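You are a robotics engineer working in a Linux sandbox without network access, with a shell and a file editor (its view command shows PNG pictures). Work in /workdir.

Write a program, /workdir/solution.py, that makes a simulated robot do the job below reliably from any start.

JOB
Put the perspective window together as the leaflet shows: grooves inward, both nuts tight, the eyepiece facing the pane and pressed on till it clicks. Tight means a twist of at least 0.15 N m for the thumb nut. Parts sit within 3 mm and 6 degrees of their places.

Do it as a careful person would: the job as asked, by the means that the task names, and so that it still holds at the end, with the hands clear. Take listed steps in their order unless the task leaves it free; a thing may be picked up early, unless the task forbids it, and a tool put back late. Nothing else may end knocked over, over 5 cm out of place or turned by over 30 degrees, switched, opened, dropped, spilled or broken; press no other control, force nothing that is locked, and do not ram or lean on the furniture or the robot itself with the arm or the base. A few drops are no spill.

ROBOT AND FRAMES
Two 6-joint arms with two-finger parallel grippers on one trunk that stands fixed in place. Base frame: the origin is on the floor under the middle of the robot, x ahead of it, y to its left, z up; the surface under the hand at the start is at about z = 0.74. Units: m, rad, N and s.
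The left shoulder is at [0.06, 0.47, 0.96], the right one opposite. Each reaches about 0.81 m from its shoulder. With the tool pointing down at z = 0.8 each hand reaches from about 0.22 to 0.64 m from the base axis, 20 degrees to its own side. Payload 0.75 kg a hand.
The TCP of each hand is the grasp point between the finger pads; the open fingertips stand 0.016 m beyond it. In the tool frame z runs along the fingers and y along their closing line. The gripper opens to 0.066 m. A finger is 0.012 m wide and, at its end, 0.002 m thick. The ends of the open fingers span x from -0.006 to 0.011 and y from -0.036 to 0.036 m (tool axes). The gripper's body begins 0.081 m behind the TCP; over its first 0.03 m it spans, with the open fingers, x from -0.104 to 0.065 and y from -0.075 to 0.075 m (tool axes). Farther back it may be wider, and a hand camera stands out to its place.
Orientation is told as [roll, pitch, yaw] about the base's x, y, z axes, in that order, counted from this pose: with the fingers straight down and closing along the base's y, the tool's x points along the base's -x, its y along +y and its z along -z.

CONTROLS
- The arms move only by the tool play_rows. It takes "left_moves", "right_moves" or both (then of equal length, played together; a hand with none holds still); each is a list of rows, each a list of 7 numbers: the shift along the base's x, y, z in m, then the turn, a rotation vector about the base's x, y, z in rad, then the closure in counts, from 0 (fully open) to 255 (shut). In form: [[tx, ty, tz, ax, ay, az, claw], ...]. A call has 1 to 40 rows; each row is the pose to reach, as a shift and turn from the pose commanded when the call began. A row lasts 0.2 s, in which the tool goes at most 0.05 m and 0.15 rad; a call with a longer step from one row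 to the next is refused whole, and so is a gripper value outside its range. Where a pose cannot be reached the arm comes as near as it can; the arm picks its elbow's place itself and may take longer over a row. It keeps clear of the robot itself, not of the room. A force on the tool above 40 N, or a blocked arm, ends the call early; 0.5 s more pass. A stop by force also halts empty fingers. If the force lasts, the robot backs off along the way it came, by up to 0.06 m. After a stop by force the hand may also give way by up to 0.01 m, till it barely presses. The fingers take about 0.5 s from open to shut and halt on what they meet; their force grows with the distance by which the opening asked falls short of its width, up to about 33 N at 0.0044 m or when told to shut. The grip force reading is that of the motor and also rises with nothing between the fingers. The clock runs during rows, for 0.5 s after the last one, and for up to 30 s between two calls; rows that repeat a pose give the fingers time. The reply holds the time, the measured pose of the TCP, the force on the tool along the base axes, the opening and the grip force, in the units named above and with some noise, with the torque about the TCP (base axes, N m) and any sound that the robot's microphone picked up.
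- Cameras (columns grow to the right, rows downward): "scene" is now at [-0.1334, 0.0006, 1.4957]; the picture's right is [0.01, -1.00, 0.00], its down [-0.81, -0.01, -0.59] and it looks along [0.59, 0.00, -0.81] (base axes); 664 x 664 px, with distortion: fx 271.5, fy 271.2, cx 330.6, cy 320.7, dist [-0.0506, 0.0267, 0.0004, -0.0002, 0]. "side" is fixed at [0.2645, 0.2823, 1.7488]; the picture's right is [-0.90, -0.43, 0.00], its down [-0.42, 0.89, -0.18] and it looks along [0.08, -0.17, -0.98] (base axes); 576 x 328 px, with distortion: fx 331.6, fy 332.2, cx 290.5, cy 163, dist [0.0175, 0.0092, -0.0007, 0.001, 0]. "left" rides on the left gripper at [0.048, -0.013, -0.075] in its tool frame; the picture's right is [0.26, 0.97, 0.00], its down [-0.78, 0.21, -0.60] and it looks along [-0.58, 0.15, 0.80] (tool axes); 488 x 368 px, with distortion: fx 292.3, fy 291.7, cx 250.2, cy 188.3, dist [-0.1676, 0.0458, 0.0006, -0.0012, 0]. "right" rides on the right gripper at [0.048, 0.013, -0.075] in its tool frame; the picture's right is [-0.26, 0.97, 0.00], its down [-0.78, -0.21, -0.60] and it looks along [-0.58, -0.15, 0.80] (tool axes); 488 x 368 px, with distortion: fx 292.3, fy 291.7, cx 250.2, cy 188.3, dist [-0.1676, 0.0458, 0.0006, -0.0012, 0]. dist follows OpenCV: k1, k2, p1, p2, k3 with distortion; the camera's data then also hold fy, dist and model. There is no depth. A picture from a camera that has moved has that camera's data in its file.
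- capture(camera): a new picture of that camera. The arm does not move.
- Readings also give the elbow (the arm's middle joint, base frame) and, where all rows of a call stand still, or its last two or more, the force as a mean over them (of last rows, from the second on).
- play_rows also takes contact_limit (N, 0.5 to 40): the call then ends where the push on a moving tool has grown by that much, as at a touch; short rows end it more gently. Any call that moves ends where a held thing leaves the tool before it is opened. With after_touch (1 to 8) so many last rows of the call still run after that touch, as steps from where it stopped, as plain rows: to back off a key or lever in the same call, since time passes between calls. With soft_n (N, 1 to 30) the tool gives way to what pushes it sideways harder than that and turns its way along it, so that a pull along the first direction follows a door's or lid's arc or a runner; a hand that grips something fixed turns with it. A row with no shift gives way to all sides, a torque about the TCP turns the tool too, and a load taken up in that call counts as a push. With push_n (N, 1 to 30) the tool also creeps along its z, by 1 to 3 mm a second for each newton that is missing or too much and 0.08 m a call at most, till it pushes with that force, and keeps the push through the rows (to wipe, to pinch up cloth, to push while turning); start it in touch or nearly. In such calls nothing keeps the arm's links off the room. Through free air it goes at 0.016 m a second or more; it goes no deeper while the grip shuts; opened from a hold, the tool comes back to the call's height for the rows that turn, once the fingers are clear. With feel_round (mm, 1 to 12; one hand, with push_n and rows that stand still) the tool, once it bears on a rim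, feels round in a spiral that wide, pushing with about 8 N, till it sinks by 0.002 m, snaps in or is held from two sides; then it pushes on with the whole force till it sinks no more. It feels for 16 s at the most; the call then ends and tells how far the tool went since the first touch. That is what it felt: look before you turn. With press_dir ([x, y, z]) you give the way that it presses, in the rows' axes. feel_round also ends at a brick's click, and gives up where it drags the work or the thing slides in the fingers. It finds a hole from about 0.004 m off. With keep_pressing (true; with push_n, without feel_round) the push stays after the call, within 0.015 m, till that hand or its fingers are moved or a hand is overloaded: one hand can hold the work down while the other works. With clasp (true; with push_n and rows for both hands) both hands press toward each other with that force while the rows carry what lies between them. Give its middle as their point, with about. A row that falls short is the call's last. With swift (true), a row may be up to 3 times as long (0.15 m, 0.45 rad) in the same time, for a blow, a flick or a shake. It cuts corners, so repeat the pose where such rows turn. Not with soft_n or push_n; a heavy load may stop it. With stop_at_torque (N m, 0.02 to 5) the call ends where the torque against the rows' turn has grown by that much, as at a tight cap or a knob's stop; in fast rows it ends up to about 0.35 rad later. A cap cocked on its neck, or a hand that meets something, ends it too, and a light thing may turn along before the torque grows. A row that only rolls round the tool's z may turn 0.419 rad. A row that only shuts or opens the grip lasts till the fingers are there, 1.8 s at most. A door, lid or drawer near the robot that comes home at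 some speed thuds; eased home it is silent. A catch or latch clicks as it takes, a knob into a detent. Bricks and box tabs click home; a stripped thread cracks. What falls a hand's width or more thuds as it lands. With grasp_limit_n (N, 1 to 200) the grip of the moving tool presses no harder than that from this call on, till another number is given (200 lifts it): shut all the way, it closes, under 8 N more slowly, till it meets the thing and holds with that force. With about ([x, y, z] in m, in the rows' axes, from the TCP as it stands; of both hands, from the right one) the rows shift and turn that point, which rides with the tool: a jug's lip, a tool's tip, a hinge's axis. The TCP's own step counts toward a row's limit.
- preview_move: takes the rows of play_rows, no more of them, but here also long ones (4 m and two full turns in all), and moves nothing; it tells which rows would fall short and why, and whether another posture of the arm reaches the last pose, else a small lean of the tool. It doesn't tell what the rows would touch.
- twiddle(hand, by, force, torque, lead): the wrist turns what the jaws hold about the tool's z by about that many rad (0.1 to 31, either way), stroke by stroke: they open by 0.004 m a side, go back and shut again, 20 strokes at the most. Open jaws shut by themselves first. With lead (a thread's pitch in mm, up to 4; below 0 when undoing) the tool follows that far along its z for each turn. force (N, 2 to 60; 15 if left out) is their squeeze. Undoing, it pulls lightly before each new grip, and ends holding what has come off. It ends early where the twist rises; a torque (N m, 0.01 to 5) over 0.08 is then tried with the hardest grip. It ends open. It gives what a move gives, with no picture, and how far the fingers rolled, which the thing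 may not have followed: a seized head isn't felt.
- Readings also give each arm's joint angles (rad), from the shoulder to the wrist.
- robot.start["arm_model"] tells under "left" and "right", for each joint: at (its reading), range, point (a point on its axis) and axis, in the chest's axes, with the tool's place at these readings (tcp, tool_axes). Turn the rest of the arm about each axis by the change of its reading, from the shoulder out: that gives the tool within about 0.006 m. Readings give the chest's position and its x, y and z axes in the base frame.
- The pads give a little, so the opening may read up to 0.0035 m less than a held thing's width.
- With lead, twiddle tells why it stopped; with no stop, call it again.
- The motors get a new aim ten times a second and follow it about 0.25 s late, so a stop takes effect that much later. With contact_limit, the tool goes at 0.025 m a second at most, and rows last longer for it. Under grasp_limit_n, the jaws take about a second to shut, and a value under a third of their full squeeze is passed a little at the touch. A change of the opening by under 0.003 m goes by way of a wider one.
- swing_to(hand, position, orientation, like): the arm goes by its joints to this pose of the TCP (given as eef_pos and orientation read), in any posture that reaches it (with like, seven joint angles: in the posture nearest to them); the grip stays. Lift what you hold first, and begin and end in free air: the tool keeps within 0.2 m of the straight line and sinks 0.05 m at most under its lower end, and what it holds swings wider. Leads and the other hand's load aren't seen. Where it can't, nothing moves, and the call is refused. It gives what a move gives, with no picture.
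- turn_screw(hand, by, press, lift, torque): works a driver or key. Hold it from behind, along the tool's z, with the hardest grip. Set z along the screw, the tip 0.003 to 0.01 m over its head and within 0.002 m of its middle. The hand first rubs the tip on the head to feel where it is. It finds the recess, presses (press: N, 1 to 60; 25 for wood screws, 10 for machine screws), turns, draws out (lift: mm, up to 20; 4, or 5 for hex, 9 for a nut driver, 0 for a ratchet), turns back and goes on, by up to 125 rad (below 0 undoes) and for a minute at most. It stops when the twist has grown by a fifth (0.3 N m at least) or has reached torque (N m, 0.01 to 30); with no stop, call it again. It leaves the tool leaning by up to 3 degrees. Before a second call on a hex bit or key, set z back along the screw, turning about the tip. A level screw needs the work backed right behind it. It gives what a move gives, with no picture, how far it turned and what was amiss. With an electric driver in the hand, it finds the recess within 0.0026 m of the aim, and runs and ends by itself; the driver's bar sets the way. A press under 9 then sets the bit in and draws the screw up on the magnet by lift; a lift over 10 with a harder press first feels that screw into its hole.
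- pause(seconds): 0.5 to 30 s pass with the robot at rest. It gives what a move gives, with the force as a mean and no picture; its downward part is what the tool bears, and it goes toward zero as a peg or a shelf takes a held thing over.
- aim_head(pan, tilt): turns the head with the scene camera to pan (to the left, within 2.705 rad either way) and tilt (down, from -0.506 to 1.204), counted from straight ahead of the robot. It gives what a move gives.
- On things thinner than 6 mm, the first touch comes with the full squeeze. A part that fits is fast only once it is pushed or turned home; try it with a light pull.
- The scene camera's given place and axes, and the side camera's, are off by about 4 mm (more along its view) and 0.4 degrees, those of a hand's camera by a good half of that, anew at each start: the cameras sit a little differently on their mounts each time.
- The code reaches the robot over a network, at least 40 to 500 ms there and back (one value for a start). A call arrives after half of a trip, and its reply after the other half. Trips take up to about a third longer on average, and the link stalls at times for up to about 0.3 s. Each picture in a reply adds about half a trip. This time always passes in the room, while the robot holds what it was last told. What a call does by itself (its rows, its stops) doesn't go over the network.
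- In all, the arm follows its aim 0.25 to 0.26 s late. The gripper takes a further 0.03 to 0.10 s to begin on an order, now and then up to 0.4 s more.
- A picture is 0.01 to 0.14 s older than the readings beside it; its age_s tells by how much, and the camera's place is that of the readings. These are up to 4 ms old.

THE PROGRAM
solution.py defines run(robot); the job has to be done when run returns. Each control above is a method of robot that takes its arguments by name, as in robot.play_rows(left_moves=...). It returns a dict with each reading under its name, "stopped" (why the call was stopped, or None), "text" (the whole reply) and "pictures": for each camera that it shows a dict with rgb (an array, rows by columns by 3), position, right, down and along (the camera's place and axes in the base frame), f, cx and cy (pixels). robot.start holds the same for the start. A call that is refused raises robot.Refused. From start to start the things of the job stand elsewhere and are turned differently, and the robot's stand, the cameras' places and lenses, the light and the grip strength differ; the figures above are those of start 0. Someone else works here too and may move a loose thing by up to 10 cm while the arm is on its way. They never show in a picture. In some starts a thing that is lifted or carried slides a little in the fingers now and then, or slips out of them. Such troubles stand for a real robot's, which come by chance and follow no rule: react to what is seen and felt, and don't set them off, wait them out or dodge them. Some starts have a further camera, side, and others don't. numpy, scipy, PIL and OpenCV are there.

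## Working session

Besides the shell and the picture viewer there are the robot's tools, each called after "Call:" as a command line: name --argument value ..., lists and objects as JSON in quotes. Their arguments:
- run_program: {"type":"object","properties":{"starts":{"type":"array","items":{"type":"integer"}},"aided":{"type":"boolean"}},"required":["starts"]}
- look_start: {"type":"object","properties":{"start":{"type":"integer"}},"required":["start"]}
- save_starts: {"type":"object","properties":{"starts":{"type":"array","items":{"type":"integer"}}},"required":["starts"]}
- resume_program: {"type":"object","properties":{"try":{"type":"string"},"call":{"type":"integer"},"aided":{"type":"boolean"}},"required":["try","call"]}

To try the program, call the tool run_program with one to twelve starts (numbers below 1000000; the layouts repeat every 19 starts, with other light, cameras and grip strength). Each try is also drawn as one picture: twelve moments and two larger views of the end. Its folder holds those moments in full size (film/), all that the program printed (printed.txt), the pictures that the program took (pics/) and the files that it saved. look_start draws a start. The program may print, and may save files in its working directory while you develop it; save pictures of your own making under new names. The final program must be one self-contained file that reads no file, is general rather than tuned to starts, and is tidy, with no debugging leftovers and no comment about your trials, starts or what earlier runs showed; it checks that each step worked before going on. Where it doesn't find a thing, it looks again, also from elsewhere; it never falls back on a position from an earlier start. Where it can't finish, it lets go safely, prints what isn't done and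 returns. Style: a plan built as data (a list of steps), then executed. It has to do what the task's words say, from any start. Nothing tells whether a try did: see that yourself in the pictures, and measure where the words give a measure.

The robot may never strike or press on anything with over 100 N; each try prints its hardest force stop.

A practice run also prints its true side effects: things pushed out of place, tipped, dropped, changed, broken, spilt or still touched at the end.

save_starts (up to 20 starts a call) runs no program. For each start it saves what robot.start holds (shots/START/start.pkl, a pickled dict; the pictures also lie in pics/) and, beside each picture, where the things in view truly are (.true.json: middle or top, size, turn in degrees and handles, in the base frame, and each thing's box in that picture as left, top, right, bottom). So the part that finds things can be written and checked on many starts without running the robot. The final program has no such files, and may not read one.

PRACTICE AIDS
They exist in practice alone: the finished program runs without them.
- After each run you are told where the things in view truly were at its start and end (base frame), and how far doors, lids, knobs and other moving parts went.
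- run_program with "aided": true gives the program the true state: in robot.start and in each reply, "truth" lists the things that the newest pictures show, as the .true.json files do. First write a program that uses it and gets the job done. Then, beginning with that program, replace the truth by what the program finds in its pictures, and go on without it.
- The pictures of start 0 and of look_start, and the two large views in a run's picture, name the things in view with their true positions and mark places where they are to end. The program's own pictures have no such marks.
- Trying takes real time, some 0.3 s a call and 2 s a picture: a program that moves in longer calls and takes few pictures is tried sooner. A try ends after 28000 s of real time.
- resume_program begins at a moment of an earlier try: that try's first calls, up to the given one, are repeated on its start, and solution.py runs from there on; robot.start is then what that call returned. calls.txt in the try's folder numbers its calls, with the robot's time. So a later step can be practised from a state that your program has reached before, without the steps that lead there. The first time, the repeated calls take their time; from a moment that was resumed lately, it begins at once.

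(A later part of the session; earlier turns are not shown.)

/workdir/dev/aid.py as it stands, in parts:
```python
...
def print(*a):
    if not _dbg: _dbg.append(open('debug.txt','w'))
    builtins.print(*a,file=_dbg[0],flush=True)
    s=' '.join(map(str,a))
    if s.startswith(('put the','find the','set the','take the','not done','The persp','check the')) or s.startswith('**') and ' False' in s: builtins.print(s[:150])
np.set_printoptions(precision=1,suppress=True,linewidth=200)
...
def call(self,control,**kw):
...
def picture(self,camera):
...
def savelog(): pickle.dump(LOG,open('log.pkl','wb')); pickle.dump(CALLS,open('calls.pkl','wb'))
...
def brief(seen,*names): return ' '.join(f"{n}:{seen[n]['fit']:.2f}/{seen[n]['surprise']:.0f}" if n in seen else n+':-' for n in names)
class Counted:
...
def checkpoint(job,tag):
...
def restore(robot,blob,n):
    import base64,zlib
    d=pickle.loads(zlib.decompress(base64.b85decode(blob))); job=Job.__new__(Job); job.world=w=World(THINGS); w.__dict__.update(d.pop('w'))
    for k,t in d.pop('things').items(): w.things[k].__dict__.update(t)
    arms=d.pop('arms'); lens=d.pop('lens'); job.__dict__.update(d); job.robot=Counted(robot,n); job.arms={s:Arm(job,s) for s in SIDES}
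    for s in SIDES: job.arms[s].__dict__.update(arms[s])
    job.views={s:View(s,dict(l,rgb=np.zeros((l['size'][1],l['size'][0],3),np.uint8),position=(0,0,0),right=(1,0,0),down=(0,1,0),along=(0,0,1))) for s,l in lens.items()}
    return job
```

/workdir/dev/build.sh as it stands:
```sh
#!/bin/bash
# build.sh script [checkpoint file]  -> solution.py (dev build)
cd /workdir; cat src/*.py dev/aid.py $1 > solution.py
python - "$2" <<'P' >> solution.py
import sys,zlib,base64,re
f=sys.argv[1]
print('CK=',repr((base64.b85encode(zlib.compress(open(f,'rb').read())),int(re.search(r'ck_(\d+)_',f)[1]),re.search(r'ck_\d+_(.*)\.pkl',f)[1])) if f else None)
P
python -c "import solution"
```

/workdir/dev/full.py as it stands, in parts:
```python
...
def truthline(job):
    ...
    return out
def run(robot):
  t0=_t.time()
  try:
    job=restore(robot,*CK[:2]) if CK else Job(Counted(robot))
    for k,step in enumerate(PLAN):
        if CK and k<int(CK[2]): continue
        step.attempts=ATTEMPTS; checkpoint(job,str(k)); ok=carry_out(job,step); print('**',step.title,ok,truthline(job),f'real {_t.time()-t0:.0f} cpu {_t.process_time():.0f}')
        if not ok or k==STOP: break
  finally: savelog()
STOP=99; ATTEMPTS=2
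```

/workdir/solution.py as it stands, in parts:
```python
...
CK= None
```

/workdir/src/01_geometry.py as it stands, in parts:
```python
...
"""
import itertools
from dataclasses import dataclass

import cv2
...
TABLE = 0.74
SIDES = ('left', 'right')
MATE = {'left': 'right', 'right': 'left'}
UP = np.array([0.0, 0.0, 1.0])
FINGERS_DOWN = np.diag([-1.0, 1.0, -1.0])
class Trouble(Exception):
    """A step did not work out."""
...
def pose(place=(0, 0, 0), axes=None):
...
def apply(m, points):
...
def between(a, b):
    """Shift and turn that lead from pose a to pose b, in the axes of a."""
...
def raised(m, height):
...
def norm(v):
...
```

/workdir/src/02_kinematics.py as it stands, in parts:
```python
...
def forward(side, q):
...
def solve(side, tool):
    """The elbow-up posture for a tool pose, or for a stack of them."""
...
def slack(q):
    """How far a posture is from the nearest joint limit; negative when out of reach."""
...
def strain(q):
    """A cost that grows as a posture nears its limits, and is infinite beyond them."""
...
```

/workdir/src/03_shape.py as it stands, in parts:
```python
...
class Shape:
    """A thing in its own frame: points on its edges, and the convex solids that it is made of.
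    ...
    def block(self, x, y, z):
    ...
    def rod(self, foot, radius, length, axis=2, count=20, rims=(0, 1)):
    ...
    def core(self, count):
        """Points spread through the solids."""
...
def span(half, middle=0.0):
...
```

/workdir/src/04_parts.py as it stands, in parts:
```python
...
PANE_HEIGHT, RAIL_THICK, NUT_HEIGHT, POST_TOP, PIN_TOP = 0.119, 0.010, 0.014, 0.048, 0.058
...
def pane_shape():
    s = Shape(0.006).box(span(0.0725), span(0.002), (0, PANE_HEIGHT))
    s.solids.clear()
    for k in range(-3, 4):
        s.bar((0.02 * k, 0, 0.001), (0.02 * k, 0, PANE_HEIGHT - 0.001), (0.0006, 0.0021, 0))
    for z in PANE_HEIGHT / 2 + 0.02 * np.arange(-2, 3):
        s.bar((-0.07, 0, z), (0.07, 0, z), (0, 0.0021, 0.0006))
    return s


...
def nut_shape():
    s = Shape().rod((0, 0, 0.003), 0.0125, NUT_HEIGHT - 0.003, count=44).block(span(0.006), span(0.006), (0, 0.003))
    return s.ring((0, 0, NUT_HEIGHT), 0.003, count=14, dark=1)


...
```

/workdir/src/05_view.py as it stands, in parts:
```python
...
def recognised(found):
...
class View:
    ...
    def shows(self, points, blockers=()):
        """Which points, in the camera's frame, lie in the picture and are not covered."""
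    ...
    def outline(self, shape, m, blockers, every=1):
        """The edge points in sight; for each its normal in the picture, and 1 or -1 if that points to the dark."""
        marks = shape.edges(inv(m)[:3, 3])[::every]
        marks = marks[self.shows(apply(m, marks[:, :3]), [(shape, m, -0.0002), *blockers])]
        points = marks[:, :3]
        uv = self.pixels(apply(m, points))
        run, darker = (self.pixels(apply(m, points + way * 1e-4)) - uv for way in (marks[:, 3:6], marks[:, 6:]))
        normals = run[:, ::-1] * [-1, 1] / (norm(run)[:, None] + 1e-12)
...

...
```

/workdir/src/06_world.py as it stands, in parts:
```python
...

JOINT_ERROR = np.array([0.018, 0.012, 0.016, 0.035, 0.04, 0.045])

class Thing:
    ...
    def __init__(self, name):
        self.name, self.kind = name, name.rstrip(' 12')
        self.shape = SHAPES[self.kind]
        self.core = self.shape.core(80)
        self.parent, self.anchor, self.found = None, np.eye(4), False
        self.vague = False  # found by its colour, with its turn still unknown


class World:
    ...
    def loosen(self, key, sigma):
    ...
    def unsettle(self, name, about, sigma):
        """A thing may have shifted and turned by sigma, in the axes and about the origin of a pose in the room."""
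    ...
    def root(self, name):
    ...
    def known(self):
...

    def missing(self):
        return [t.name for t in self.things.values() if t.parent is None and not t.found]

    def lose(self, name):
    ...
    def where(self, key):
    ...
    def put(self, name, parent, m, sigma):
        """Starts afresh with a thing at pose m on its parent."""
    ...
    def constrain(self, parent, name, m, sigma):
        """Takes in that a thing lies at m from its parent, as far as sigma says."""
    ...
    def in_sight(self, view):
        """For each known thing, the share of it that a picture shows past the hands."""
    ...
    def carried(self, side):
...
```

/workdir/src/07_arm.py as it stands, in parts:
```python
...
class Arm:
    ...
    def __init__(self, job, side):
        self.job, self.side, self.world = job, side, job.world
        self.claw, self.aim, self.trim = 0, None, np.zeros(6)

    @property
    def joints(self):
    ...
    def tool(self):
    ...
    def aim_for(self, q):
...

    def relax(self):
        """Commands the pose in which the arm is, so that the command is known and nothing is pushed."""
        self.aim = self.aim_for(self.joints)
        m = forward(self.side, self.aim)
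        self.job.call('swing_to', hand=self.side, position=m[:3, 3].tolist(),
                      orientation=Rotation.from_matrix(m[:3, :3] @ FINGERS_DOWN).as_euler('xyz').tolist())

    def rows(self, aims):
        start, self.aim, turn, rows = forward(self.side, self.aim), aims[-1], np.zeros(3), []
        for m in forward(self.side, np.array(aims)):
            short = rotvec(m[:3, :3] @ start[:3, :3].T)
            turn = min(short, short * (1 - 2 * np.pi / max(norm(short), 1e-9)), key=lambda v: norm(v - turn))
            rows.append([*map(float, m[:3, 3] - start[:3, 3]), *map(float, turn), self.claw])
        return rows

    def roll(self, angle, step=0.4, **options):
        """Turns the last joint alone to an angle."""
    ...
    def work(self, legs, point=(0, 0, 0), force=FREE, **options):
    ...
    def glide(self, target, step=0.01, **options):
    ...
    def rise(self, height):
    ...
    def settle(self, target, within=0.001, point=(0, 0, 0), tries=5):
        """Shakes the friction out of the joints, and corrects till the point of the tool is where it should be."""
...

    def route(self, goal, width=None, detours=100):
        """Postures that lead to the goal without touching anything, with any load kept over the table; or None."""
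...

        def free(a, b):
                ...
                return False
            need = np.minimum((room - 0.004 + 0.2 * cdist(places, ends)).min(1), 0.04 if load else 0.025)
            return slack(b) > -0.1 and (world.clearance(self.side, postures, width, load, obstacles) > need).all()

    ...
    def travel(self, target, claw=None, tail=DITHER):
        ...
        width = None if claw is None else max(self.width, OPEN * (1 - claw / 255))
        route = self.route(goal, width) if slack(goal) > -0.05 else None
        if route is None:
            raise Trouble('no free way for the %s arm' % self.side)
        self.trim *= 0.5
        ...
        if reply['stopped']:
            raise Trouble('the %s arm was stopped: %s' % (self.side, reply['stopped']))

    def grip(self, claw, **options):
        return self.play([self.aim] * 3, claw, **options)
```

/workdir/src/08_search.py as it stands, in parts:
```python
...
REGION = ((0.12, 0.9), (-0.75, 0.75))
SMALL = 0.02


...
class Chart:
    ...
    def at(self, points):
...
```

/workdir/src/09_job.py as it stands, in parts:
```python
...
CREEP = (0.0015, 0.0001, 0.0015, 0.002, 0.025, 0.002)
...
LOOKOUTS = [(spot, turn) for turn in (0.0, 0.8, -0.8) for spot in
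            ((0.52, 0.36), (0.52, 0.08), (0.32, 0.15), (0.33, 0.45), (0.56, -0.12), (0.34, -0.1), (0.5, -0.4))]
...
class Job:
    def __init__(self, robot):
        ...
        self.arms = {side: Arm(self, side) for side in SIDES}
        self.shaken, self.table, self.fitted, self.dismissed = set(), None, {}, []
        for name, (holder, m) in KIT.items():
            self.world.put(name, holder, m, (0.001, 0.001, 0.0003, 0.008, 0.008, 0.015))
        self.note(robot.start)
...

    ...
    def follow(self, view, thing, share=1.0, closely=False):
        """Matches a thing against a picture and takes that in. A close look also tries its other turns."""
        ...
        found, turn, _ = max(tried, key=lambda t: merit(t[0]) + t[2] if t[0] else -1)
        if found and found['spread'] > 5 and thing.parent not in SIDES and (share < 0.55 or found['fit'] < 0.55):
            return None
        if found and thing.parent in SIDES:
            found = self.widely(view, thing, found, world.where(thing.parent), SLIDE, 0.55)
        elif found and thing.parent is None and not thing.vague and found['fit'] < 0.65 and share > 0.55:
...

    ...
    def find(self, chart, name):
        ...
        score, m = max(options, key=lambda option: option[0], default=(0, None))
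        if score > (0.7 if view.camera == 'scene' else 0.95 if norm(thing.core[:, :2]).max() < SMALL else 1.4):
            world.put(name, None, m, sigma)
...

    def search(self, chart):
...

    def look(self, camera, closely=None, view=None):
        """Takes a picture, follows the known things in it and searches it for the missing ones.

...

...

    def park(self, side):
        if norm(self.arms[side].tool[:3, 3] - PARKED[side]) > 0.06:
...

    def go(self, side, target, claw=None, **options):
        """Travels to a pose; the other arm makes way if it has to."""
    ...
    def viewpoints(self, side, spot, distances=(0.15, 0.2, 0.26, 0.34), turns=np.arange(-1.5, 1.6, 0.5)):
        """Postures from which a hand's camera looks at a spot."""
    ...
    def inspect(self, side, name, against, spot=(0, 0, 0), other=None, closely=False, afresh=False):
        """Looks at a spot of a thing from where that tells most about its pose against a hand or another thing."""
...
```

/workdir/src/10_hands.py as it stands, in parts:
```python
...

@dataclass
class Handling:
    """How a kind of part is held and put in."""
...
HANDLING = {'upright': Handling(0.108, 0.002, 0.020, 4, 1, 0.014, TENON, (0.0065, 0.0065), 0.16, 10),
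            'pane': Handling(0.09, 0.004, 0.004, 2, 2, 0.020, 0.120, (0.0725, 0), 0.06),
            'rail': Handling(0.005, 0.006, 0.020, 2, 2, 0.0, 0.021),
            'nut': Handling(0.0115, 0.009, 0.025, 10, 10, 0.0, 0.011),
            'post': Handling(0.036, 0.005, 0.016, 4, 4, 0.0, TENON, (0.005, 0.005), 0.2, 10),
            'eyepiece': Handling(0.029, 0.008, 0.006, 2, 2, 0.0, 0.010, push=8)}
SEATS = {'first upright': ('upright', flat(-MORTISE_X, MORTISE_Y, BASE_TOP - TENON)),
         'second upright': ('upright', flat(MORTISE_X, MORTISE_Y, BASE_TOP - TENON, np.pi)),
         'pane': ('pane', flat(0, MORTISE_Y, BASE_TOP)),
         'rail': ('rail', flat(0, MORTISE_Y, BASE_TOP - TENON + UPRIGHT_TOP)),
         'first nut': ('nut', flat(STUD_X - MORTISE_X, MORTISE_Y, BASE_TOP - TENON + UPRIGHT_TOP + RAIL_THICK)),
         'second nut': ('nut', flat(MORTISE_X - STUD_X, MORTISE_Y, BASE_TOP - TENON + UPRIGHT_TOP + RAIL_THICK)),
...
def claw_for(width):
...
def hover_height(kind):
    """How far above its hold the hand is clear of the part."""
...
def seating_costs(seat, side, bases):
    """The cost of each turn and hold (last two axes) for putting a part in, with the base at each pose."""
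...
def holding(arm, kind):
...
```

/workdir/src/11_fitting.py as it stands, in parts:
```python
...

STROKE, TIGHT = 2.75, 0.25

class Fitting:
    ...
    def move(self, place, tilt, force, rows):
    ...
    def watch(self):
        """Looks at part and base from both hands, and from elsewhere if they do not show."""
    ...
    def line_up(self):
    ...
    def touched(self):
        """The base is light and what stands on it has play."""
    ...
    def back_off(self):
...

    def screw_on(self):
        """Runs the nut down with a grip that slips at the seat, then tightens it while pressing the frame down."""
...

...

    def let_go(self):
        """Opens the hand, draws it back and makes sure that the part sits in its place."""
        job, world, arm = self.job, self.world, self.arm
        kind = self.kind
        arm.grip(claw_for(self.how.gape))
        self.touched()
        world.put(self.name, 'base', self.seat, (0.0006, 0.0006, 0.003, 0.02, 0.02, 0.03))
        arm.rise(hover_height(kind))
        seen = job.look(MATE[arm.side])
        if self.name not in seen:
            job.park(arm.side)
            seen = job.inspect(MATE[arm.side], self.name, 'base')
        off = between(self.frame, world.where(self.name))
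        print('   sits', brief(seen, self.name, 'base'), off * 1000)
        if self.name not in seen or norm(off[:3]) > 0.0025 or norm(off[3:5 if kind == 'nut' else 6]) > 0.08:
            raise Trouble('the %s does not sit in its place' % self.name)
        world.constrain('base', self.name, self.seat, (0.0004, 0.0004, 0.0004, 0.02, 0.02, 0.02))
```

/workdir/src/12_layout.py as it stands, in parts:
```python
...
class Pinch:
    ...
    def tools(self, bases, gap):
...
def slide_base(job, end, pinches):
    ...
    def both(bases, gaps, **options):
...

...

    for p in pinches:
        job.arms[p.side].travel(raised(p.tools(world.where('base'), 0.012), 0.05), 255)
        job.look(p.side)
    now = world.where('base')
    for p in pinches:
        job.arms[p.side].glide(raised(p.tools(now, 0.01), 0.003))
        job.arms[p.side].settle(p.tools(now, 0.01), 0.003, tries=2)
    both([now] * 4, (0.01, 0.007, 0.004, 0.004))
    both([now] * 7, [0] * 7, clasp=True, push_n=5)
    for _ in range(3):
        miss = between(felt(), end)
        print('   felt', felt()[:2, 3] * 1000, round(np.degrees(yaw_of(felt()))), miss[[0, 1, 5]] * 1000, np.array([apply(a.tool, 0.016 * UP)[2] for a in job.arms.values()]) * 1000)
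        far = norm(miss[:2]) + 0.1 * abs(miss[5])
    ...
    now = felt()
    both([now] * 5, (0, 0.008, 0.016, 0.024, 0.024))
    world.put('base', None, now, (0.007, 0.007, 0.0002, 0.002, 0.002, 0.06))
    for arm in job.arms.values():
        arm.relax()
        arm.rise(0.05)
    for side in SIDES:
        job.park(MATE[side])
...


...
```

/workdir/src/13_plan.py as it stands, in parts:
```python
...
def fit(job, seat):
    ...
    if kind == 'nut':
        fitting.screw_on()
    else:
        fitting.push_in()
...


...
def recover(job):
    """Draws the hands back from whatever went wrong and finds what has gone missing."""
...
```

```bash
cd /workdir && cp -r src bak/src_0830 && python - <<'E'
from dev.ed import *
# nut model, pane as a blocker
sub('04',"""    s = Shape().rod((0, 0, 0.003), 0.0125, NUT_HEIGHT - 0.003, count=44).block(span(0.006), span(0.006), (0, 0.003))""",
"""    s = Shape().rod((0, 0, 0.004), 0.0125, NUT_HEIGHT - 0.004, count=44).block(span(0.006), span(0.006), (0, 0.004))""")
sub('04',"""    s.solids.clear()
""","")
sub('05',"""        marks = marks[self.shows(apply(m, marks[:, :3]), [(shape, m, -0.0002), *blockers])]
""","""        itself = [] if shape.bars else [(shape, m, -0.0002)]
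        marks = marks[self.shows(apply(m, marks[:, :3]), [*itself, *blockers])]
""")
sub('06',"""        self.core = self.shape.core(80)
""","""        self.core = self.shape.core(80)
        self.small = norm(self.core[:, :2]).max() < SMALL and self.kind != 'upright'
""")
sub('06',"""JOINT_ERROR = np""","""SMALL = 0.02
JOINT_ERROR = np""")
sub('08',"""SMALL = 0.02
""","")
# relax
cut('07',"    def relax(self):","    def rows(self",'''    def relax(self):
        """Commands the pose in which the arm is, so that the command is known and nothing is pushed."""
        job, self.aim = self.job, self.aim_for(self.joints)
        m = forward(self.side, self.aim)
        angles = Rotation.from_matrix(m[:3, :3] @ FINGERS_DOWN).as_euler('xyz')
        try:
            job.call('swing_to', hand=self.side, position=m[:3, 3].tolist(), orientation=angles.tolist(),
                     like=list(job.reply[self.side + '_joint angles']))
            self.adrift = False
        except job.robot.Refused:
            self.adrift = True

''')
sub('07',"""        self.claw, self.aim, self.trim = 0, None, np.zeros(6)
""","""        self.claw, self.aim, self.trim = 0, None, np.zeros(6)
        self.adrift = True  # the pose last commanded is known only roughly
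""")
sub('07',"def route(self, goal, width=None, detours=100):","def route(self, goal, width=None, detours=100, slope=0.2):")
sub('07',"room - 0.004 + 0.2 * cdist","room - 0.004 + slope * cdist")
sub('07',"""        route = self.route(goal, width) if slack(goal) > -0.05 else None
        if route is None:
""","""        route = slack(goal) > -0.05 and (self.route(goal, width) or self.route(goal, width, slope=0.04))
        if not route:
""")
sub('07',"""            raise Trouble('the %s arm was stopped: %s' % (self.side, reply['stopped']))
""","""            raise Trouble('the %s arm was stopped: %s' % (self.side, reply['stopped']))
        if self.adrift:
            self.relax()
""")
sub('09',"found['fit'] < 0.55):","found['fit'] < 0.5):")
sub('09',"""        if found and thing.parent in SIDES:
""","""        if found and thing.parent in SIDES and (found['fit'] < 0.65 or not thing.small):
""")
cut('09',"    def look(self, camera","    def park(self",'''    def look(self, camera, closely=None, overview=False):
        """Takes a picture, follows the known things in it and searches it for the missing ones.

        Gives the matches of those that were recognised. In an overview the large things have to be among them.
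        """
        world, view = self.world, self.picture(camera)
        while self.shaken:
            side = self.shaken.pop()
            for thing in world.carried(side):
                world.unsettle(thing.name, world.where(side), CREEP)
        shares = world.in_sight(view)
        plainest = sorted(shares, key=lambda t: (t.parent in SIDES, t.parent is not None, -shares[t] ** 2 * len(t.shape.marks)))
        seen = {t.name: self.follow(view, t, shares[t], t.name == closely) for t in plainest if shares[t] > 0.1}
        seen = {name: found for name, found in seen.items() if found}
        chart, at_work = self.chart(view), not overview and not world.missing()
        gone = [t.name for t in world.known() if chart.reliable and t.name not in seen and self.gone(chart, t)]
        if overview:
            gone += [t.name for t in shares if t.parent is None and not t.small and shares[t] > 0.7 and t.name not in seen]
        for name in {name if world.root(name) in seen else world.root(name) for name in gone}:
            self.lose(name)
        if gone and at_work:
            raise Trouble('the %s is not where it was' % gone[0])
        if chart.reliable:
            self.search(chart)
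        return seen

    def lose(self, name):
        self.world.lose(name)
        self.fitted = {seat: part for seat, part in self.fitted.items() if part != name}

    def survey(self):
        """Looks over the table from the head, sets the hands' cameras by the base, and looks on till nothing is missing."""
        world = self.world
        for side in SIDES:
            self.park(side)
        self.look('scene', overview=True)
        for side in SIDES:
            if world.things['base'].found and not world.carried(side):
                self.park(MATE[side])
                if not any('base' in self.inspect(side, 'base', side, closely=True, afresh=k > 0) for k in range(3)):
                    raise Trouble('the base is not recognised')
                self.inspect(side, 'base', side)
        for (x, y), turn in LOOKOUTS:
            if not world.missing():
                return
            side, spot = 'left' if y > 0 else 'right', np.array([x, y, TABLE])
            postures = self.viewpoints(side, spot, (0.3, 0.36), [turn])
            postures = postures[forward(side, postures)[:, 2, 3] > TABLE + 0.2]
            if len(postures):
                self.park(MATE[side])
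                self.arms[side].travel(forward(side, postures[strain(postures).argmin()]), tail=(0, 0))
                self.look(side)
        if world.missing():
            raise Trouble('cannot find the ' + ' and the '.join(world.missing()))

''')
sub('09',"0.95 if norm(thing.core[:, :2]).max() < SMALL else 1.4","0.95 if thing.small else 1.4")
sub('06','''        return [t.name for t in self.things.values() if t.parent is None and not t.found]
''','''        """The things whose place is not known, but for holders that have been emptied."""
        laden = {t.parent for t in self.things.values()}
        return [t.name for t in self.things.values()
                if t.parent is None and not t.found and (t.name in laden or not t.name.endswith(('holder', 'rest')))]
''')
E
grep -n "missing()" src/*.py
```

```text
src/09_job.py:138:        for name in world.missing():
src/09_job.py:160:        chart, at_work = self.chart(view), not overview and not world.missing()
src/09_job.py:189:            if not world.missing():
src/09_job.py:198:        if world.missing():
src/09_job.py:199:            raise Trouble('cannot find the ' + ' and the '.join(world.missing()))
```

```bash
cd /workdir && python - <<'E'
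from dev.ed import *
cut('06',"    def missing(self):","    def lose(self",'''    def unfound(self):
        return [t.name for t in self.things.values() if t.parent is None and not t.found]

    def missing(self):
        """The things that are not found but needed, which an emptied holder is not."""
        laden = {t.parent for t in self.things.values()}
        return [name for name in self.unfound() if name in laden or not name.endswith(('holder', 'rest'))]

''')
sub('09',"        for name in world.missing():\n","        for name in world.unfound():\n")
cut('11',"    def screw_on(self):","    def let_go(self):",'''    def start_thread(self):
        """Sets the nut on its stud and gives it a first turn, till the thread has taken."""
        arm = self.arm
        for _ in range(5):
            self.line_up()
            self.move(0.010 * UP, 0, -1.5 * UP, 5)
            self.move(0.008 * UP, 0, -2.5 * UP, 4)
            start = arm.aim[5]
            if norm(self.place[:2]) < 0.003:
                arm.roll(STROKE)
                self.touched()
                self.watch()
                print('     first', self.place * 1000)
                if self.place[2] < THREADED:
                    return
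                arm.roll(start)
            self.back_off()
        raise Trouble('the nut does not take on its stud')

''')
cut('11',"    def let_go(self):",None,'''    def let_go(self):
        """Opens the hand, draws it back and makes sure that the part sits in its place."""
        job, world, arm = self.job, self.world, self.arm
        proud = np.clip(self.place[2], 0, THREADED) * (self.kind == 'nut')
        if proud:
            arm.relax()
        arm.grip(claw_for(self.how.gape))
        self.touched()
        world.put(self.name, 'base', raised(self.seat, proud), (0.0006, 0.0006, 0.003, 0.02, 0.02, 0.03))
        arm.rise(hover_height(self.kind))
        check_seat(job, self.name, self.seat, MATE[arm.side], THREADED if proud else 0.0025)


def check_seat(job, name, seat, side, proud=0.0025):
    """Makes sure with a hand's camera that a part sits in its place, or at most so much above it."""
    world = job.world
    seen = job.look(side)
    for afresh in (False, True):
        if name not in seen:
            job.park(MATE[side])
            seen = job.inspect(side, name, 'base', afresh=afresh)
    off = between(world.where('base') @ seat, world.where(name))
    print('   sits', brief(seen, name, 'base'), off * 1000)
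    turn = off[3:5] if world.things[name].kind == 'nut' else off[3:]
    if name not in seen or norm(off[:2]) > 0.0025 or off[2] > proud or norm(turn) > 0.08:
        raise Trouble('the %s does not sit in its place' % name)
    world.constrain('base', name, seat, (0.0004, 0.0004, 0.0004 if proud < THREADED else 1, 0.02, 0.02, 0.02))


def tighten(job, seat):
    """Turns a nut down stroke by stroke. The hand presses on it meanwhile, so that the base cannot turn along."""
    world, name, place = job.world, job.fitted[seat], SEATS[seat][1]
    side = min(SIDES, key=lambda side: seating_costs(seat, side, world.where('base')).min())
    arm, claw, snug = job.arms[side], claw_for(0.038), False

    def wound_back():
        q = solve(side, pose(apply(world.where('base') @ place, 0.023 * UP), FINGERS_DOWN))
        return forward(side, np.r_[q[:5], -STROKE])

    job.go(side, raised(wound_back(), 0.02), claw_for(HANDLING['nut'].gape))
    if name not in job.look(side) and name not in job.inspect(MATE[side], name, 'base'):
        raise Trouble('the %s is not seen on its stud' % name)
    arm.glide(raised(wound_back(), 0.002))
    for stroke in range(16):
        if norm(wound_back()[:3, 3] - arm.tool[:3, 3]) > 0.002:
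            arm.settle(wound_back(), 0.0015, tries=3)
        arm.grip(255, grasp_limit_n=200)
        if not holding(arm, 'nut'):
            raise Trouble('the fingers did not close on the %s' % name)
        arm.work([(arm.tool, -12 * UP, 4)])
        if snug:
            reply = arm.roll(arm.aim[5] + 1.9, 0.05, stop_at_torque=TIGHT)
        else:
            reply = arm.roll(STROKE, stop_at_torque=SNUG)
        print('     stroke', stroke, snug, (arm.tool[:3, 3] - wound_back()[:3, 3]) * 1000, arm.joints[5], reply[side + '_torque'], reply[side + '_force'], reply.get('heard', ''))
        if not reply['stopped']:
            arm.relax()
        arm.grip(claw)
        tight, snug = snug and 'torque' in str(reply['stopped']), bool(reply['stopped'])
        if tight:
            world.loosen('base', (0.002, 0.002, 0, 0, 0, 0.015))
            world.loosen(name, (0, 0, 0.005, 0, 0, 0))
            arm.rise(hover_height('nut'))
            return check_seat(job, name, world.things[name].anchor @ pose(-UP * (world.things[name].anchor[2, 3] - place[2, 3])), MATE[side])
        arm.roll(-STROKE)
    raise Trouble('the %s does not get tight' % name)


''')
sub('11',"STROKE, TIGHT = 2.75, 0.25","""STROKE = 2.75  # the last joint swings this far to either side
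THREADED = 0.0085  # a nut that stands less than this above its seat has taken the thread
SNUG, TIGHT = 0.15, 0.27""")
sub('11',"""            world.loosen(name, (0, 0, 0.005, 0, 0, 0))
            arm.rise(hover_height('nut'))
            return check_seat(job, name, world.things[name].anchor @ pose(-UP * (world.things[name].anchor[2, 3] - place[2, 3])), MATE[side])
""","""            world.put(name, 'base', place, (0.0006, 0.0006, 0.003, 0.02, 0.02, 0.03))
            arm.rise(hover_height('nut'))
            return check_seat(job, name, place, MATE[side])
""")
# slide_base
sub('12',"""    for p in pinches:
        job.arms[p.side].travel(raised(p.tools(world.where('base'), 0.012), 0.05), 255)
        job.look(p.side)
    now = world.where('base')
    for p in pinches:
        job.arms[p.side].glide(raised(p.tools(now, 0.01), 0.003))
        job.arms[p.side].settle(p.tools(now, 0.01), 0.003, tries=2)
""","""    for p in pinches:
        job.arms[p.side].travel(raised(p.tools(world.where('base'), 0.012), 0.05), 0)
    if not [side for side in SIDES if 'base' in job.look(side)] and 'base' not in job.look('scene'):
        raise Trouble('the base is not recognised from above')
    now = world.where('base')
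    for p in pinches:
        job.arms[p.side].grip(255)
        job.arms[p.side].glide(raised(p.tools(now, 0.01), 0.003))
        job.arms[p.side].settle(p.tools(now, 0.01), 0.003, tries=2)
        if job.arms[p.side].tool[2, 3] > p.tools(now, 0.01)[2, 3] + 0.007:
            raise Trouble('the fingers do not get down beside the base')
""")
sub('12',"""    both([now] * 5, (0, 0.008, 0.016, 0.024, 0.024))
    world.put('base', None, now, (0.007, 0.007, 0.0002, 0.002, 0.002, 0.06))
    for arm in job.arms.values():
        arm.relax()
        arm.rise(0.05)
""","""    both([raised(now, h) for h in (0, 0, 0, 0, 0.01, 0.025, 0.04, 0.05)], (0, 0.008, 0.016) + (0.024,) * 5)
    world.put('base', None, now, (0.007, 0.007, 0.0002, 0.002, 0.002, 0.06))
    for arm in job.arms.values():
        arm.relax()
""")
sub('13',"""        fitting.screw_on()
""","""        fitting.start_thread()
""")
cut('13',"@dataclass\nclass Step",None,'''@dataclass(frozen=True)
class Step:
    title: str
    action: callable
    seat: str = None
    attempts: int = 6


PLAN = [Step('find the parts', Job.survey),
        Step('set the base within reach', stand_base),
        Step('stand the first upright in the base', fit, 'first upright'),
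        Step('stand the second upright in the base', fit, 'second upright'),
        Step('slide the pane down the grooves', fit, 'pane'),
        Step('lay the rail over the studs', fit, 'rail'),
        Step('start the first nut', fit, 'first nut'),
        Step('tighten the first nut', tighten, 'first nut'),
        Step('start the second nut', fit, 'second nut'),
        Step('tighten the second nut', tighten, 'second nut'),
        Step('stand the post in the base', fit, 'post'),
        Step('press the eyepiece on', fit, 'eyepiece'),
        Step('take the hands away', clear_hands)]


def pending(job):
    """The steps still to do; a step whose part has left its seat is among them again."""
    job.done = {step for step in job.done if step.seat is None or step.seat in job.fitted}
    return [step for step in PLAN if step not in job.done]


def attempt(job, step):
    try:
        if job.upset:
            recover(job)
        job.upset = False
        if step == pending(job)[0]:
            step.action(job, *[step.seat] if step.seat else [])
            job.done.add(step)
    except (Trouble, job.robot.Refused) as trouble:
        print('%s: %s' % (step.title, trouble))
        job.upset = True
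        job.failures[step] += 1


def run(robot):
    job = Job(robot)
    while pending(job):
        step = pending(job)[0]
        if job.failures[step] == step.attempts:
            print('not done:', ', '.join(step.title for step in pending(job)))
            return
        attempt(job, step)
    print('The perspective window is put together.')
''')
sub('09',"""        self.shaken, self.table, self.fitted, self.dismissed = set(), None, {}, []
""","""        self.shaken, self.table, self.fitted, self.dismissed = set(), None, {}, []
        self.done, self.failures, self.upset = set(), Counter(), False
""")
sub('01',"import itertools\n","import itertools\nfrom collections import Counter\n")
cut('/workdir/dev/full.py',"def run(robot):",None,'''def run(robot):
  t0=_t.time()
  try:
    job=restore(robot,*CK[:2]) if CK else Job(Counted(robot))
    if CK:
        job.done={s for s in PLAN if s.title in getattr(job,'done',()) or not hasattr(job,'failures') and (s.seat in job.fitted or s in PLAN[:2])}; job.failures=Counter(); job.upset=getattr(job,'upset',False)
    while pending(job):
        step=pending(job)[0]; k=PLAN.index(step)
        if job.failures[step]>=ATTEMPTS or k>STOP: break
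        d,f=job.done,job.failures; job.done,job.failures={s.title for s in d},None; checkpoint(job,str(k)); job.done,job.failures=d,f
        attempt(job,step); print('**',step.title,step in job.done,truthline(job),f'real {_t.time()-t0:.0f} cpu {_t.process_time():.0f}')
    print('not done' if pending(job) else 'The perspective window is done',k,'t',job.reply['t'])
  finally: savelog()
STOP=99; ATTEMPTS=3
''')
sub('/workdir/dev/aid.py',"""    if s.startswith(('put the','find the','set the','take the','not done','The persp','check the')) or s.startswith('**') and ' False' in s: builtins.print(s[:150])""",
"""    if s.startswith(tuple(p.title+':' for p in PLAN)+('not done','The persp')): builtins.print(s[:130])""")
sub('/workdir/dev/aid.py',"""    for n,t in d.pop""" if False else """    for k,t in d.pop('things').items(): w.things[k].__dict__.update(t)""","""    for k,t in d.pop('things').items(): w.things[k].__dict__.update({a:b for a,b in t.items() if a!='core'})""")
sub('/workdir/dev/aid.py',"""    for s in SIDES: job.arms[s].__dict__.update(arms[s])""","""    for s in SIDES: job.arms[s].adrift=False; job.arms[s].__dict__.update(arms[s])
    job.reply=robot.start""")
E
dev/build.sh dev/full.py runs/029_start7/ck_216_6.pkl
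```

```text
(no output)
```

Call:
resume_program --try "029_start7" --call 216 --aided true

```text
start 7: the program ran to its end; ended at 1609 s after 493 calls; force stops 0; side effects: pw nut1 is still touched; picture: runs/030_start7/film.png
truly, at the start (base frame, m): window base middle [0.447, 0.043, 0.751], turned 48.0 degrees; grooved upright middle [0.401, 0.422, 0.825], turned -169.0 degrees; grooved upright middle [0.412, 0.369, 0.825], turned -169.0 degrees; grid pane middle [0.511, -0.237, 0.805], turned -85.0 degrees; top rail middle [0.343, -0.322, 0.759], turned -72.0 degrees; sight post middle [0.292, 0.041, 0.769], turned 129.0 degrees; thumb nut middle [0.501, 0.227, 0.747], turned -86.0 degrees; thumb nut middle [0.546, 0.304, 0.747], turned -70.0 degrees; eyepiece middle [0.615, 0.102, 0.76], turned 125.0 degrees; upright holder middle [0.412, 0.369, 0.751], turned -79.0 degrees; rail rest middle [0.343, -0.322, 0.747], turned -72.0 degrees; pane holder middle [0.511, -0.237, 0.753], turned -85.0 degrees; leaflet middle [0.783, 0.124, 0.873], turned -84.0 degrees
truly, at the end (base frame, m): window base middle [0.451, 0.056, 0.751], turned 40.0 degrees; grooved upright middle [0.363, 0.418, 0.905], turned -40.0 degrees; grooved upright middle [0.386, 0.416, 1.061], turned -108.0 degrees; grid pane middle [0.402, 0.283, 0.742], turned 47.0 degrees; top rail middle [0.312, 0.417, 0.99], turned 4.0 degrees; sight post middle [0.292, 0.041, 0.769], turned 130.0 degrees; thumb nut middle [0.29, 0.417, 0.912], turned -79.0 degrees; thumb nut middle [0.307, 0.418, 1.07], turned -89.0 degrees; eyepiece middle [0.615, 0.102, 0.76], turned 125.0 degrees; pane holder middle [0.509, -0.237, 0.753], turned -84.0 degrees; rail rest middle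 [0.343, -0.322, 0.747], turned -72.0 degrees; upright holder middle [0.357, 0.483, 0.751], turned -55.0 degrees
start the second nut: the nut does not take on its stud
start the second nut: the rail is not where it was
stand the second upright in the base: cannot find the rail and the upright 1 and the upright 2
stand the first upright in the base: cannot find the rail and the upright 1 and the upright 2
stand the first upright in the base: cannot find the rail and the upright 1 and the upright 2
stand the first upright in the base: cannot find the rail and the upright 1 and the upright 2
not done 2 t 1607.4
```

```bash
cd /workdir && cat runs/030_start7/debug.txt | cut -c1-230
```

```text
== checkpoint 6 call 216 t 512.0
carry nut 1 left 0.07 [-0.  0. -1.]
nut 1:0.90/1 base:0.81/0 [-1.4 -0.6 15.6] [ 0.2  2.9 -2.1] [ 0.3  0.3  0.3  6.5  7.5 69.1]
nut 1:0.89/1 base:0.81/0 [-1.1 -1.2 13.5] [ 1.6  2.1 -0.6] [ 0.3  0.3  0.3  6.3  7.5 69.1]
nut 1:0.88/0 base:0.82/0 [-0.  -1.  14.3] [-1.9 -2.2  1.7] [ 0.3  0.3  0.3  6.2  7.2 69.2]
     at [-0.3  1.   7.1] [-0.9  4.7  0.1] 
     at [-0.6  1.1  7.2] [2.6 6.2 2.2] 
nut 1:0.84/0 base:0.82/0 [-0.3  0.1  6.7] [  10.4   -7.5 1028.3] [ 0.4  0.3  0.5  7.5  8.2 69.3]
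     first [-0.3  0.1  6.7]
   sits nut 1:0.84/0 base:0.81/0 [-0.2 -0.1  5.8  9.8  5.3  0. ]
** start the first nut True base [445.  45.] 46 est [-2.8  7.2 15.3] first nut [-0.8  0.1  5. ] 59 real 133 cpu 10
== checkpoint 7 call 262 t 604.9
     stroke 0 False [ 0.5  0.9 -2.6] 2.807777814237933 [0.18, 0.12, 0.11] [1.7, -2.9, 11.4] 
     stroke 1 False [ 0.4  0.7 -2.8] 2.8082041704268415 [-0.07, 0.01, 0.15] [1.6, -3.2, 12.3] 
     stroke 2 False [ 0.6  0.4 -2.5] 2.811393504023326 [0.16, 0.0, 0.14] [3.0, -5.1, 13.1] 
     stroke 3 False [ 1.1 -0.6  2. ] 2.8127987073301606 [0.23, 0.11, 0.08] [1.9, -3.9, 14.0] 
     stroke 4 False [ 0.8 -1.2 -1.7] 2.806642712300787 [0.2, 0.19, 0.16] [5.1, -8.1, 14.1] 
   [736.8] play_rows {'stop_at_torque': 0.15} stopped: stopped in row 15 (left hand): the torque grew by the amount asked; the commanded pose is now the measured one | 
     stroke 5 False [ 1.3 -0.2 -3. ] 2.6470952072973044 [0.08, 0.08, -0.19] [3.6, -5.6, 2.1] 
   [755.2] play_rows {'stop_at_torque': 0.27} stopped: stopped in row 10 (left hand): the torque grew by the amount asked; the commanded pose is now the measured one | 
     stroke 6 True [ 0.5  0.5 -1.6] -2.32863003072111 [0.23, 0.23, 0.04] [2.5, -3.5, 2.4] 
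   sits nut 1:0.81/0 base:0.81/0 [ 0.   0.3  0.6 -0.7 -9.5  0. ]
** tighten the first nut True base [445.  45.] 46 est [-2.6  7.1 13.3] first nut [-0.8  0.1  0. ] -38 real 329 cpu 12
== checkpoint 8 call 325 t 760.4
carry nut 2 left 0.05 [-0.  0. -1.]
nut 2:0.93/1 base:0.79/0 [-0.2 -1.4 11.2] [-1.9 -4.8  0.3] [ 0.3  0.3  0.3  6.3  8.  69.3]
nut 2:0.94/1 base:0.78/0 [-0.1 -1.3 14.3] [ 1.7 -6.2  0.3] [ 0.3  0.3  0.3  6.   8.2 69.4]
     at [-1.  -0.1 10.6] [ 0.6  0.6 -0.1] 
     at [0.9 1.  7.8] [ 3.8 -2.2  0.2] 
   MOVED nut 2 [  2.2   0.1  15.    0.5 151.5  -0.6] 0.49 0.61
nut 2:0.61/5 base:0.78/0 [ 1.2  1.8 20.6] [ -72.4  135.5 1022.7] [ 0.6  0.3  0.7  6.2 55.6 69.4]
     first [ 1.2  1.8 20.6]
     at [ 2.8  2.3 21.2] [ 1.9  0.1 -6.2] 
   MOVED nut 2 [ -1.4   0.  -14.3   0.5   6.4  -0.1] 0.24 0.6
nut 2:0.90/1 base:0.79/0 [-0.1 -0.5  6.5] [12.   2.7  2.1] [ 0.4  0.3  0.3  6.4 10.1 69.5]
nut 2:0.93/1 base:0.79/1 [-0.4 -1.3  6.9] [-5.6 -0.3 -1.8] [ 0.3  0.3  0.3  6.3  8.9 69.5]
   MOVED base [ 3.4  3.1  0.1  0.3 -0.3 -9.9] 0.48 0.79
nut 2:0.88/1 base:0.79/0 [ 4.8 -2.7 14. ] [ 0.3 16.4  4.4] [ 0.5  0.3  0.4  6.3  9.8 69.6]
     at [ 3.1 -0.6 12. ] [ 4.2 -0.3 -3.2] 
     at [ 1.2 -0.   9.8] [ 5.3 -3.4 -0.7] 
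   MOVED nut 2 [   2.2    0.     0.     0.8 -192.2    1.1] 0.42 0.64
   MOVED nut 2 [ -1.    0.    1.    0.4 149.   -1.2] 0.5 0.61
nut 2:0.61/2 base:- [ 4.3 -0.4 10.2] [-151.3  -35.9 1139.5] [ 1.   1.1  0.9  7.4 51.1 70.3]
nut 2:0.66/11 base:- [3.6 1.2 8.2] [ -73.  -153.5 1147.6] [ 1.   0.9  0.5  7.1 23.8 70.3]
   MOVED base [ -4.1 -13.4   0.   -1.7   0.  -58.1] 0.35 0.87
nut 2:0.81/1 base:0.87/2 [-11.5  -8.7   8.7] [ -70.7 -151.6 1205.8] [ 0.6  0.6  0.4  7.  20.1 69.8]
     first [-11.5  -8.7   8.7]
     at [-8.6 -9.1 19.8] [ 5.8 -2.  -5. ] 
nut 2:0.66/1 base:- [ 2.5  1.7 20.3] [ 13.6  62.9 -38.9] [ 1.2  1.2  0.7  6.7 11.8 70.3]
   MOVED base [  8.    7.1   0.4   1.1  -0.6 -47.4] 0.5 0.91
nut 2:0.82/4 base:0.91/1 [11.4 -3.8 19.7] [ 8.8 74.3  3.9] [ 0.7  0.5  0.5  6.5 10.3 69.8]
nut 2:0.90/1 base:0.92/0 [ 0.  -2.6 20. ] [ 3.6 31.3 -1.5] [ 0.4  0.4  0.3  6.2  8.7 69.8]
nut 2:0.92/2 base:0.93/1 [-1.  -1.3 20. ] [ 5.9 20.5  3.2] [ 0.4  0.3  0.3  6.   8.8 69.8]
     at [ 3.6  2.3 19.3] [ 15.5 -16.9   0.9] 
     at [ 4.2  2.9 18.6] [ 22.7 -23.5   1.5] 
     at [ 3.7  2.9 18.8] [ 2.  -3.2  5. ] 
nut 2:0.88/1 base:0.93/0 [-0.4 -1.1 19.9] [ 8.2 35.5  3. ] [ 0.4  0.4  0.3  5.9  8.1 69.9]
nut 2:0.90/1 base:0.92/0 [-0.2 -0.3 19.8] [ 7.1 24.9  2.4] [ 0.4  0.3  0.3  5.8  8.  69.9]
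nut 2:0.85/0 base:0.94/0 [-0.5 -0.7 20. ] [ 6.  17.7 -3. ] [ 0.3  0.3  0.2  5.7  7.9 70. ]
     at [ 3.7  3.4 18.7] [ 19.2 -18.4  -1.7] 
     at [ 2.1  2.9 16.8] [ 17.2 -14.    4.8] 
     at [ 0.4  3.6 17. ] [-4.1  5.9  3.3] 
nut 2:0.82/2 base:0.93/0 [-1.7 -0.1 19.6] [ 2.8 29.   8.5] [ 0.3  0.3  0.2  5.6  8.  70. ]
nut 2:0.73/0 base:0.93/0 [ 1.3 -1.2 19.8] [ 5.3 22.1 -0.1] [ 0.3  0.3  0.2  5.6  8.6 70.1]
nut 2:0.76/0 base:0.93/0 [-0.1  0.1 19.6] [ 7.4 18.9  4.9] [ 0.3  0.3  0.2  5.5  8.3 70.1]
     at [ 4.2  2.9 19.1] [ 16.9 -16.1  -1.6] 
     at [ 4.3  3.1 18.9] [ 20.7 -18.2  -4.1] 
     at [ 3.4  3.7 19.1] [ 1.3 -0.3  1.3] 
start the second nut: the nut does not take on its stud
** start the second nut False base [451.  57.] 40 est [-3.1  6.8 16.9] first nut [ -0.9 -11.   10. ] -35 real 885 cpu 39
== checkpoint 8 call 472 t 1080.2
start the second nut: the rail is not where it was
** start the second nut False base [451.  57.] 40 est [-3.1  6.6 19.6] first nut [162.  374.5  17. ] -105 real 924 cpu 41
== checkpoint 3 call 481 t 1097.8
stand the second upright in the base: cannot find the rail and the upright 1 and the upright 2
** stand the second upright in the base False base [451.  56.] 40 est [-1.9  6.9 13.5] pane [155.6 274.4 124. ] 85 real 1213 cpu 86
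== checkpoint 2 call 538 t 1230.2
stand the first upright in the base: cannot find the rail and the upright 1 and the upright 2
** stand the first upright in the base False base [451.  56.] 40 est [-2.5  7.5 13.3] pane [150.8 273.2 122. ] 78 real 1477 cpu 127
== checkpoint 2 call 595 t 1356.8
   MOVED upright holder [  0.   14.    0.    0.1  -0.2 198.4] 0.05 0.72
stand the first upright in the base: cannot find the rail and the upright 1 and the upright 2
** stand the first upright in the base False base [451.  56.] 40 est [-2.4  7.  12.1] pane [152.8 274.1 123. ] 79 real 1743 cpu 166
== checkpoint 2 call 652 t 1481.8
   MOVED upright holder [  -6.7  -11.    -0.3   -0.2    0.1 -200.1] 0.51 0.88
   MOVED pane holder [  2.1  44.8  -0.    0.6  -0.  -28.7] 0.04 0.76
   MOVED pane holder [ -0.4 -44.3  -0.1  -0.8   0.1  28.1] 0.31 0.92
stand the first upright in the base: cannot find the rail and the upright 1 and the upright 2
** stand the first upright in the base False base [451.  56.] 40 est [-2.4  6.8 11. ] pane [108.4 157.4 -22. ] 7 real 1968 cpu 206
not done 2 t 1607.4
```

View /workdir/runs/030_start7/film.png

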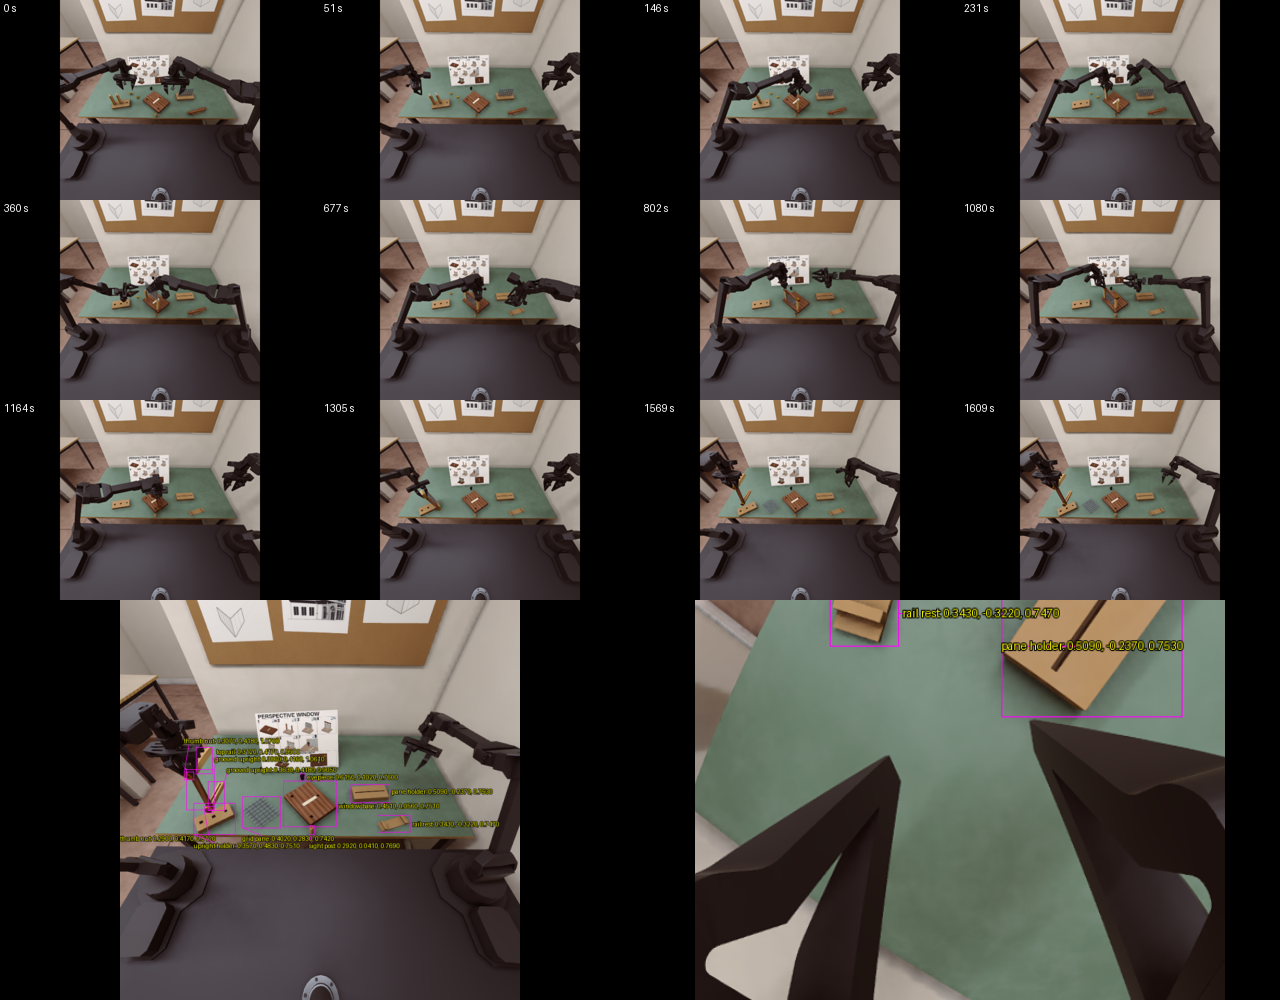

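```bash
cd /workdir && python - <<'E'
from dev.ed import *
cut('11',"    def start_thread(self):","    def let_go(self):",'''    def start_thread(self):
        """Slips the nut over its stud and gives it a first turn. From then on it must not be pulled at."""
        for _ in range(6):
            self.line_up()
            self.move(0.010 * UP, 0, -1.5 * UP, 5)
            for push in (2.5, 4):
                if self.place[2] > THREADED - 0.001:
                    self.move(0.007 * UP, 0, -push * UP, 4)
            if norm(self.place[:2]) < 0.003 and self.place[2] < THREADED:
                self.seated()
                return self.arm.roll(STROKE)
            self.back_off()
        raise Trouble('the nut does not go over its stud')

    def seated(self):
        """The part belongs to the base from now on."""
        proud = np.clip(self.place[2] - 0.001, 0.003, THREADED) * (self.kind == 'nut')
        self.touched()
        self.world.put(self.name, 'base', raised(self.turned_seat, proud), (0.0006, 0.0006, 0.003, 0.02, 0.02, 0.03))
        self.job.fitted[self.seat] = self.name

''')
cut('11',"    def let_go(self):","def check_seat",'''    def let_go(self):
        arm = self.arm
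        if self.kind == 'nut':
            arm.relax()
        arm.grip(claw_for(self.how.gape))
        arm.rise(hover_height(self.kind))


''')
E
sed -n 1,30p src/11_fitting.py; grep -n "self.seat" src/*.py
```

```text
# ---------------------------------------------------------------- putting in

STROKE = 2.75  # the last joint swings this far to either side
THREADED = 0.0085  # a nut that stands less than this above its seat has taken the thread
SNUG, TIGHT = 0.15, 0.27


class Fitting:
    """Leads a held part into its seat. Poses of the part are given in the seat's frame."""

    def __init__(self, job, name, seat):
        self.job, self.world, self.name, self.seat = job, job.world, name, seat
        thing = self.world.things[name]
        self.arm, self.kind, self.how = job.arms[thing.parent], thing.kind, HANDLING[thing.kind]
        self.ends = np.outer((1, -1), (STUD_SPREAD * (thing.kind in ('pane', 'rail')), 0, 0))
        self.force, self.clicked = FREE, False
        corners = [np.array([*self.how.corner, 0]) * (a, b, 0) for a in (1, -1) for b in (1, -1)]
        self.corner = min(corners, key=self.strain_at)
        self.way = self.corner / max(norm(self.corner), 1e-9)

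    @property
    def frame(self):
        return self.world.where('base') @ self.seat

    @property
    def place(self):
        """Where the leading corner is, from where it belongs."""
        return apply(inv(self.frame) @ self.world.where(self.name), self.corner) - self.corner

    @property
src/11_fitting.py:12:        self.job, self.world, self.name, self.seat = job, job.world, name, seat
src/11_fitting.py:23:        return self.world.where('base') @ self.seat
src/11_fitting.py:49:        print('     at', self.place * 1000, rel(self.job, self.name, self.seat)[3:], reply.get('heard', ''))
src/11_fitting.py:59:            print(brief(seen, self.name, 'base'), self.place * 1000, rel(self.job, self.name, self.seat)[3:], self.world.doubt('base', self.name) * 1000)
src/11_fitting.py:154:                self.seated()
src/11_fitting.py:164:        self.job.fitted[self.seat] = self.name
```

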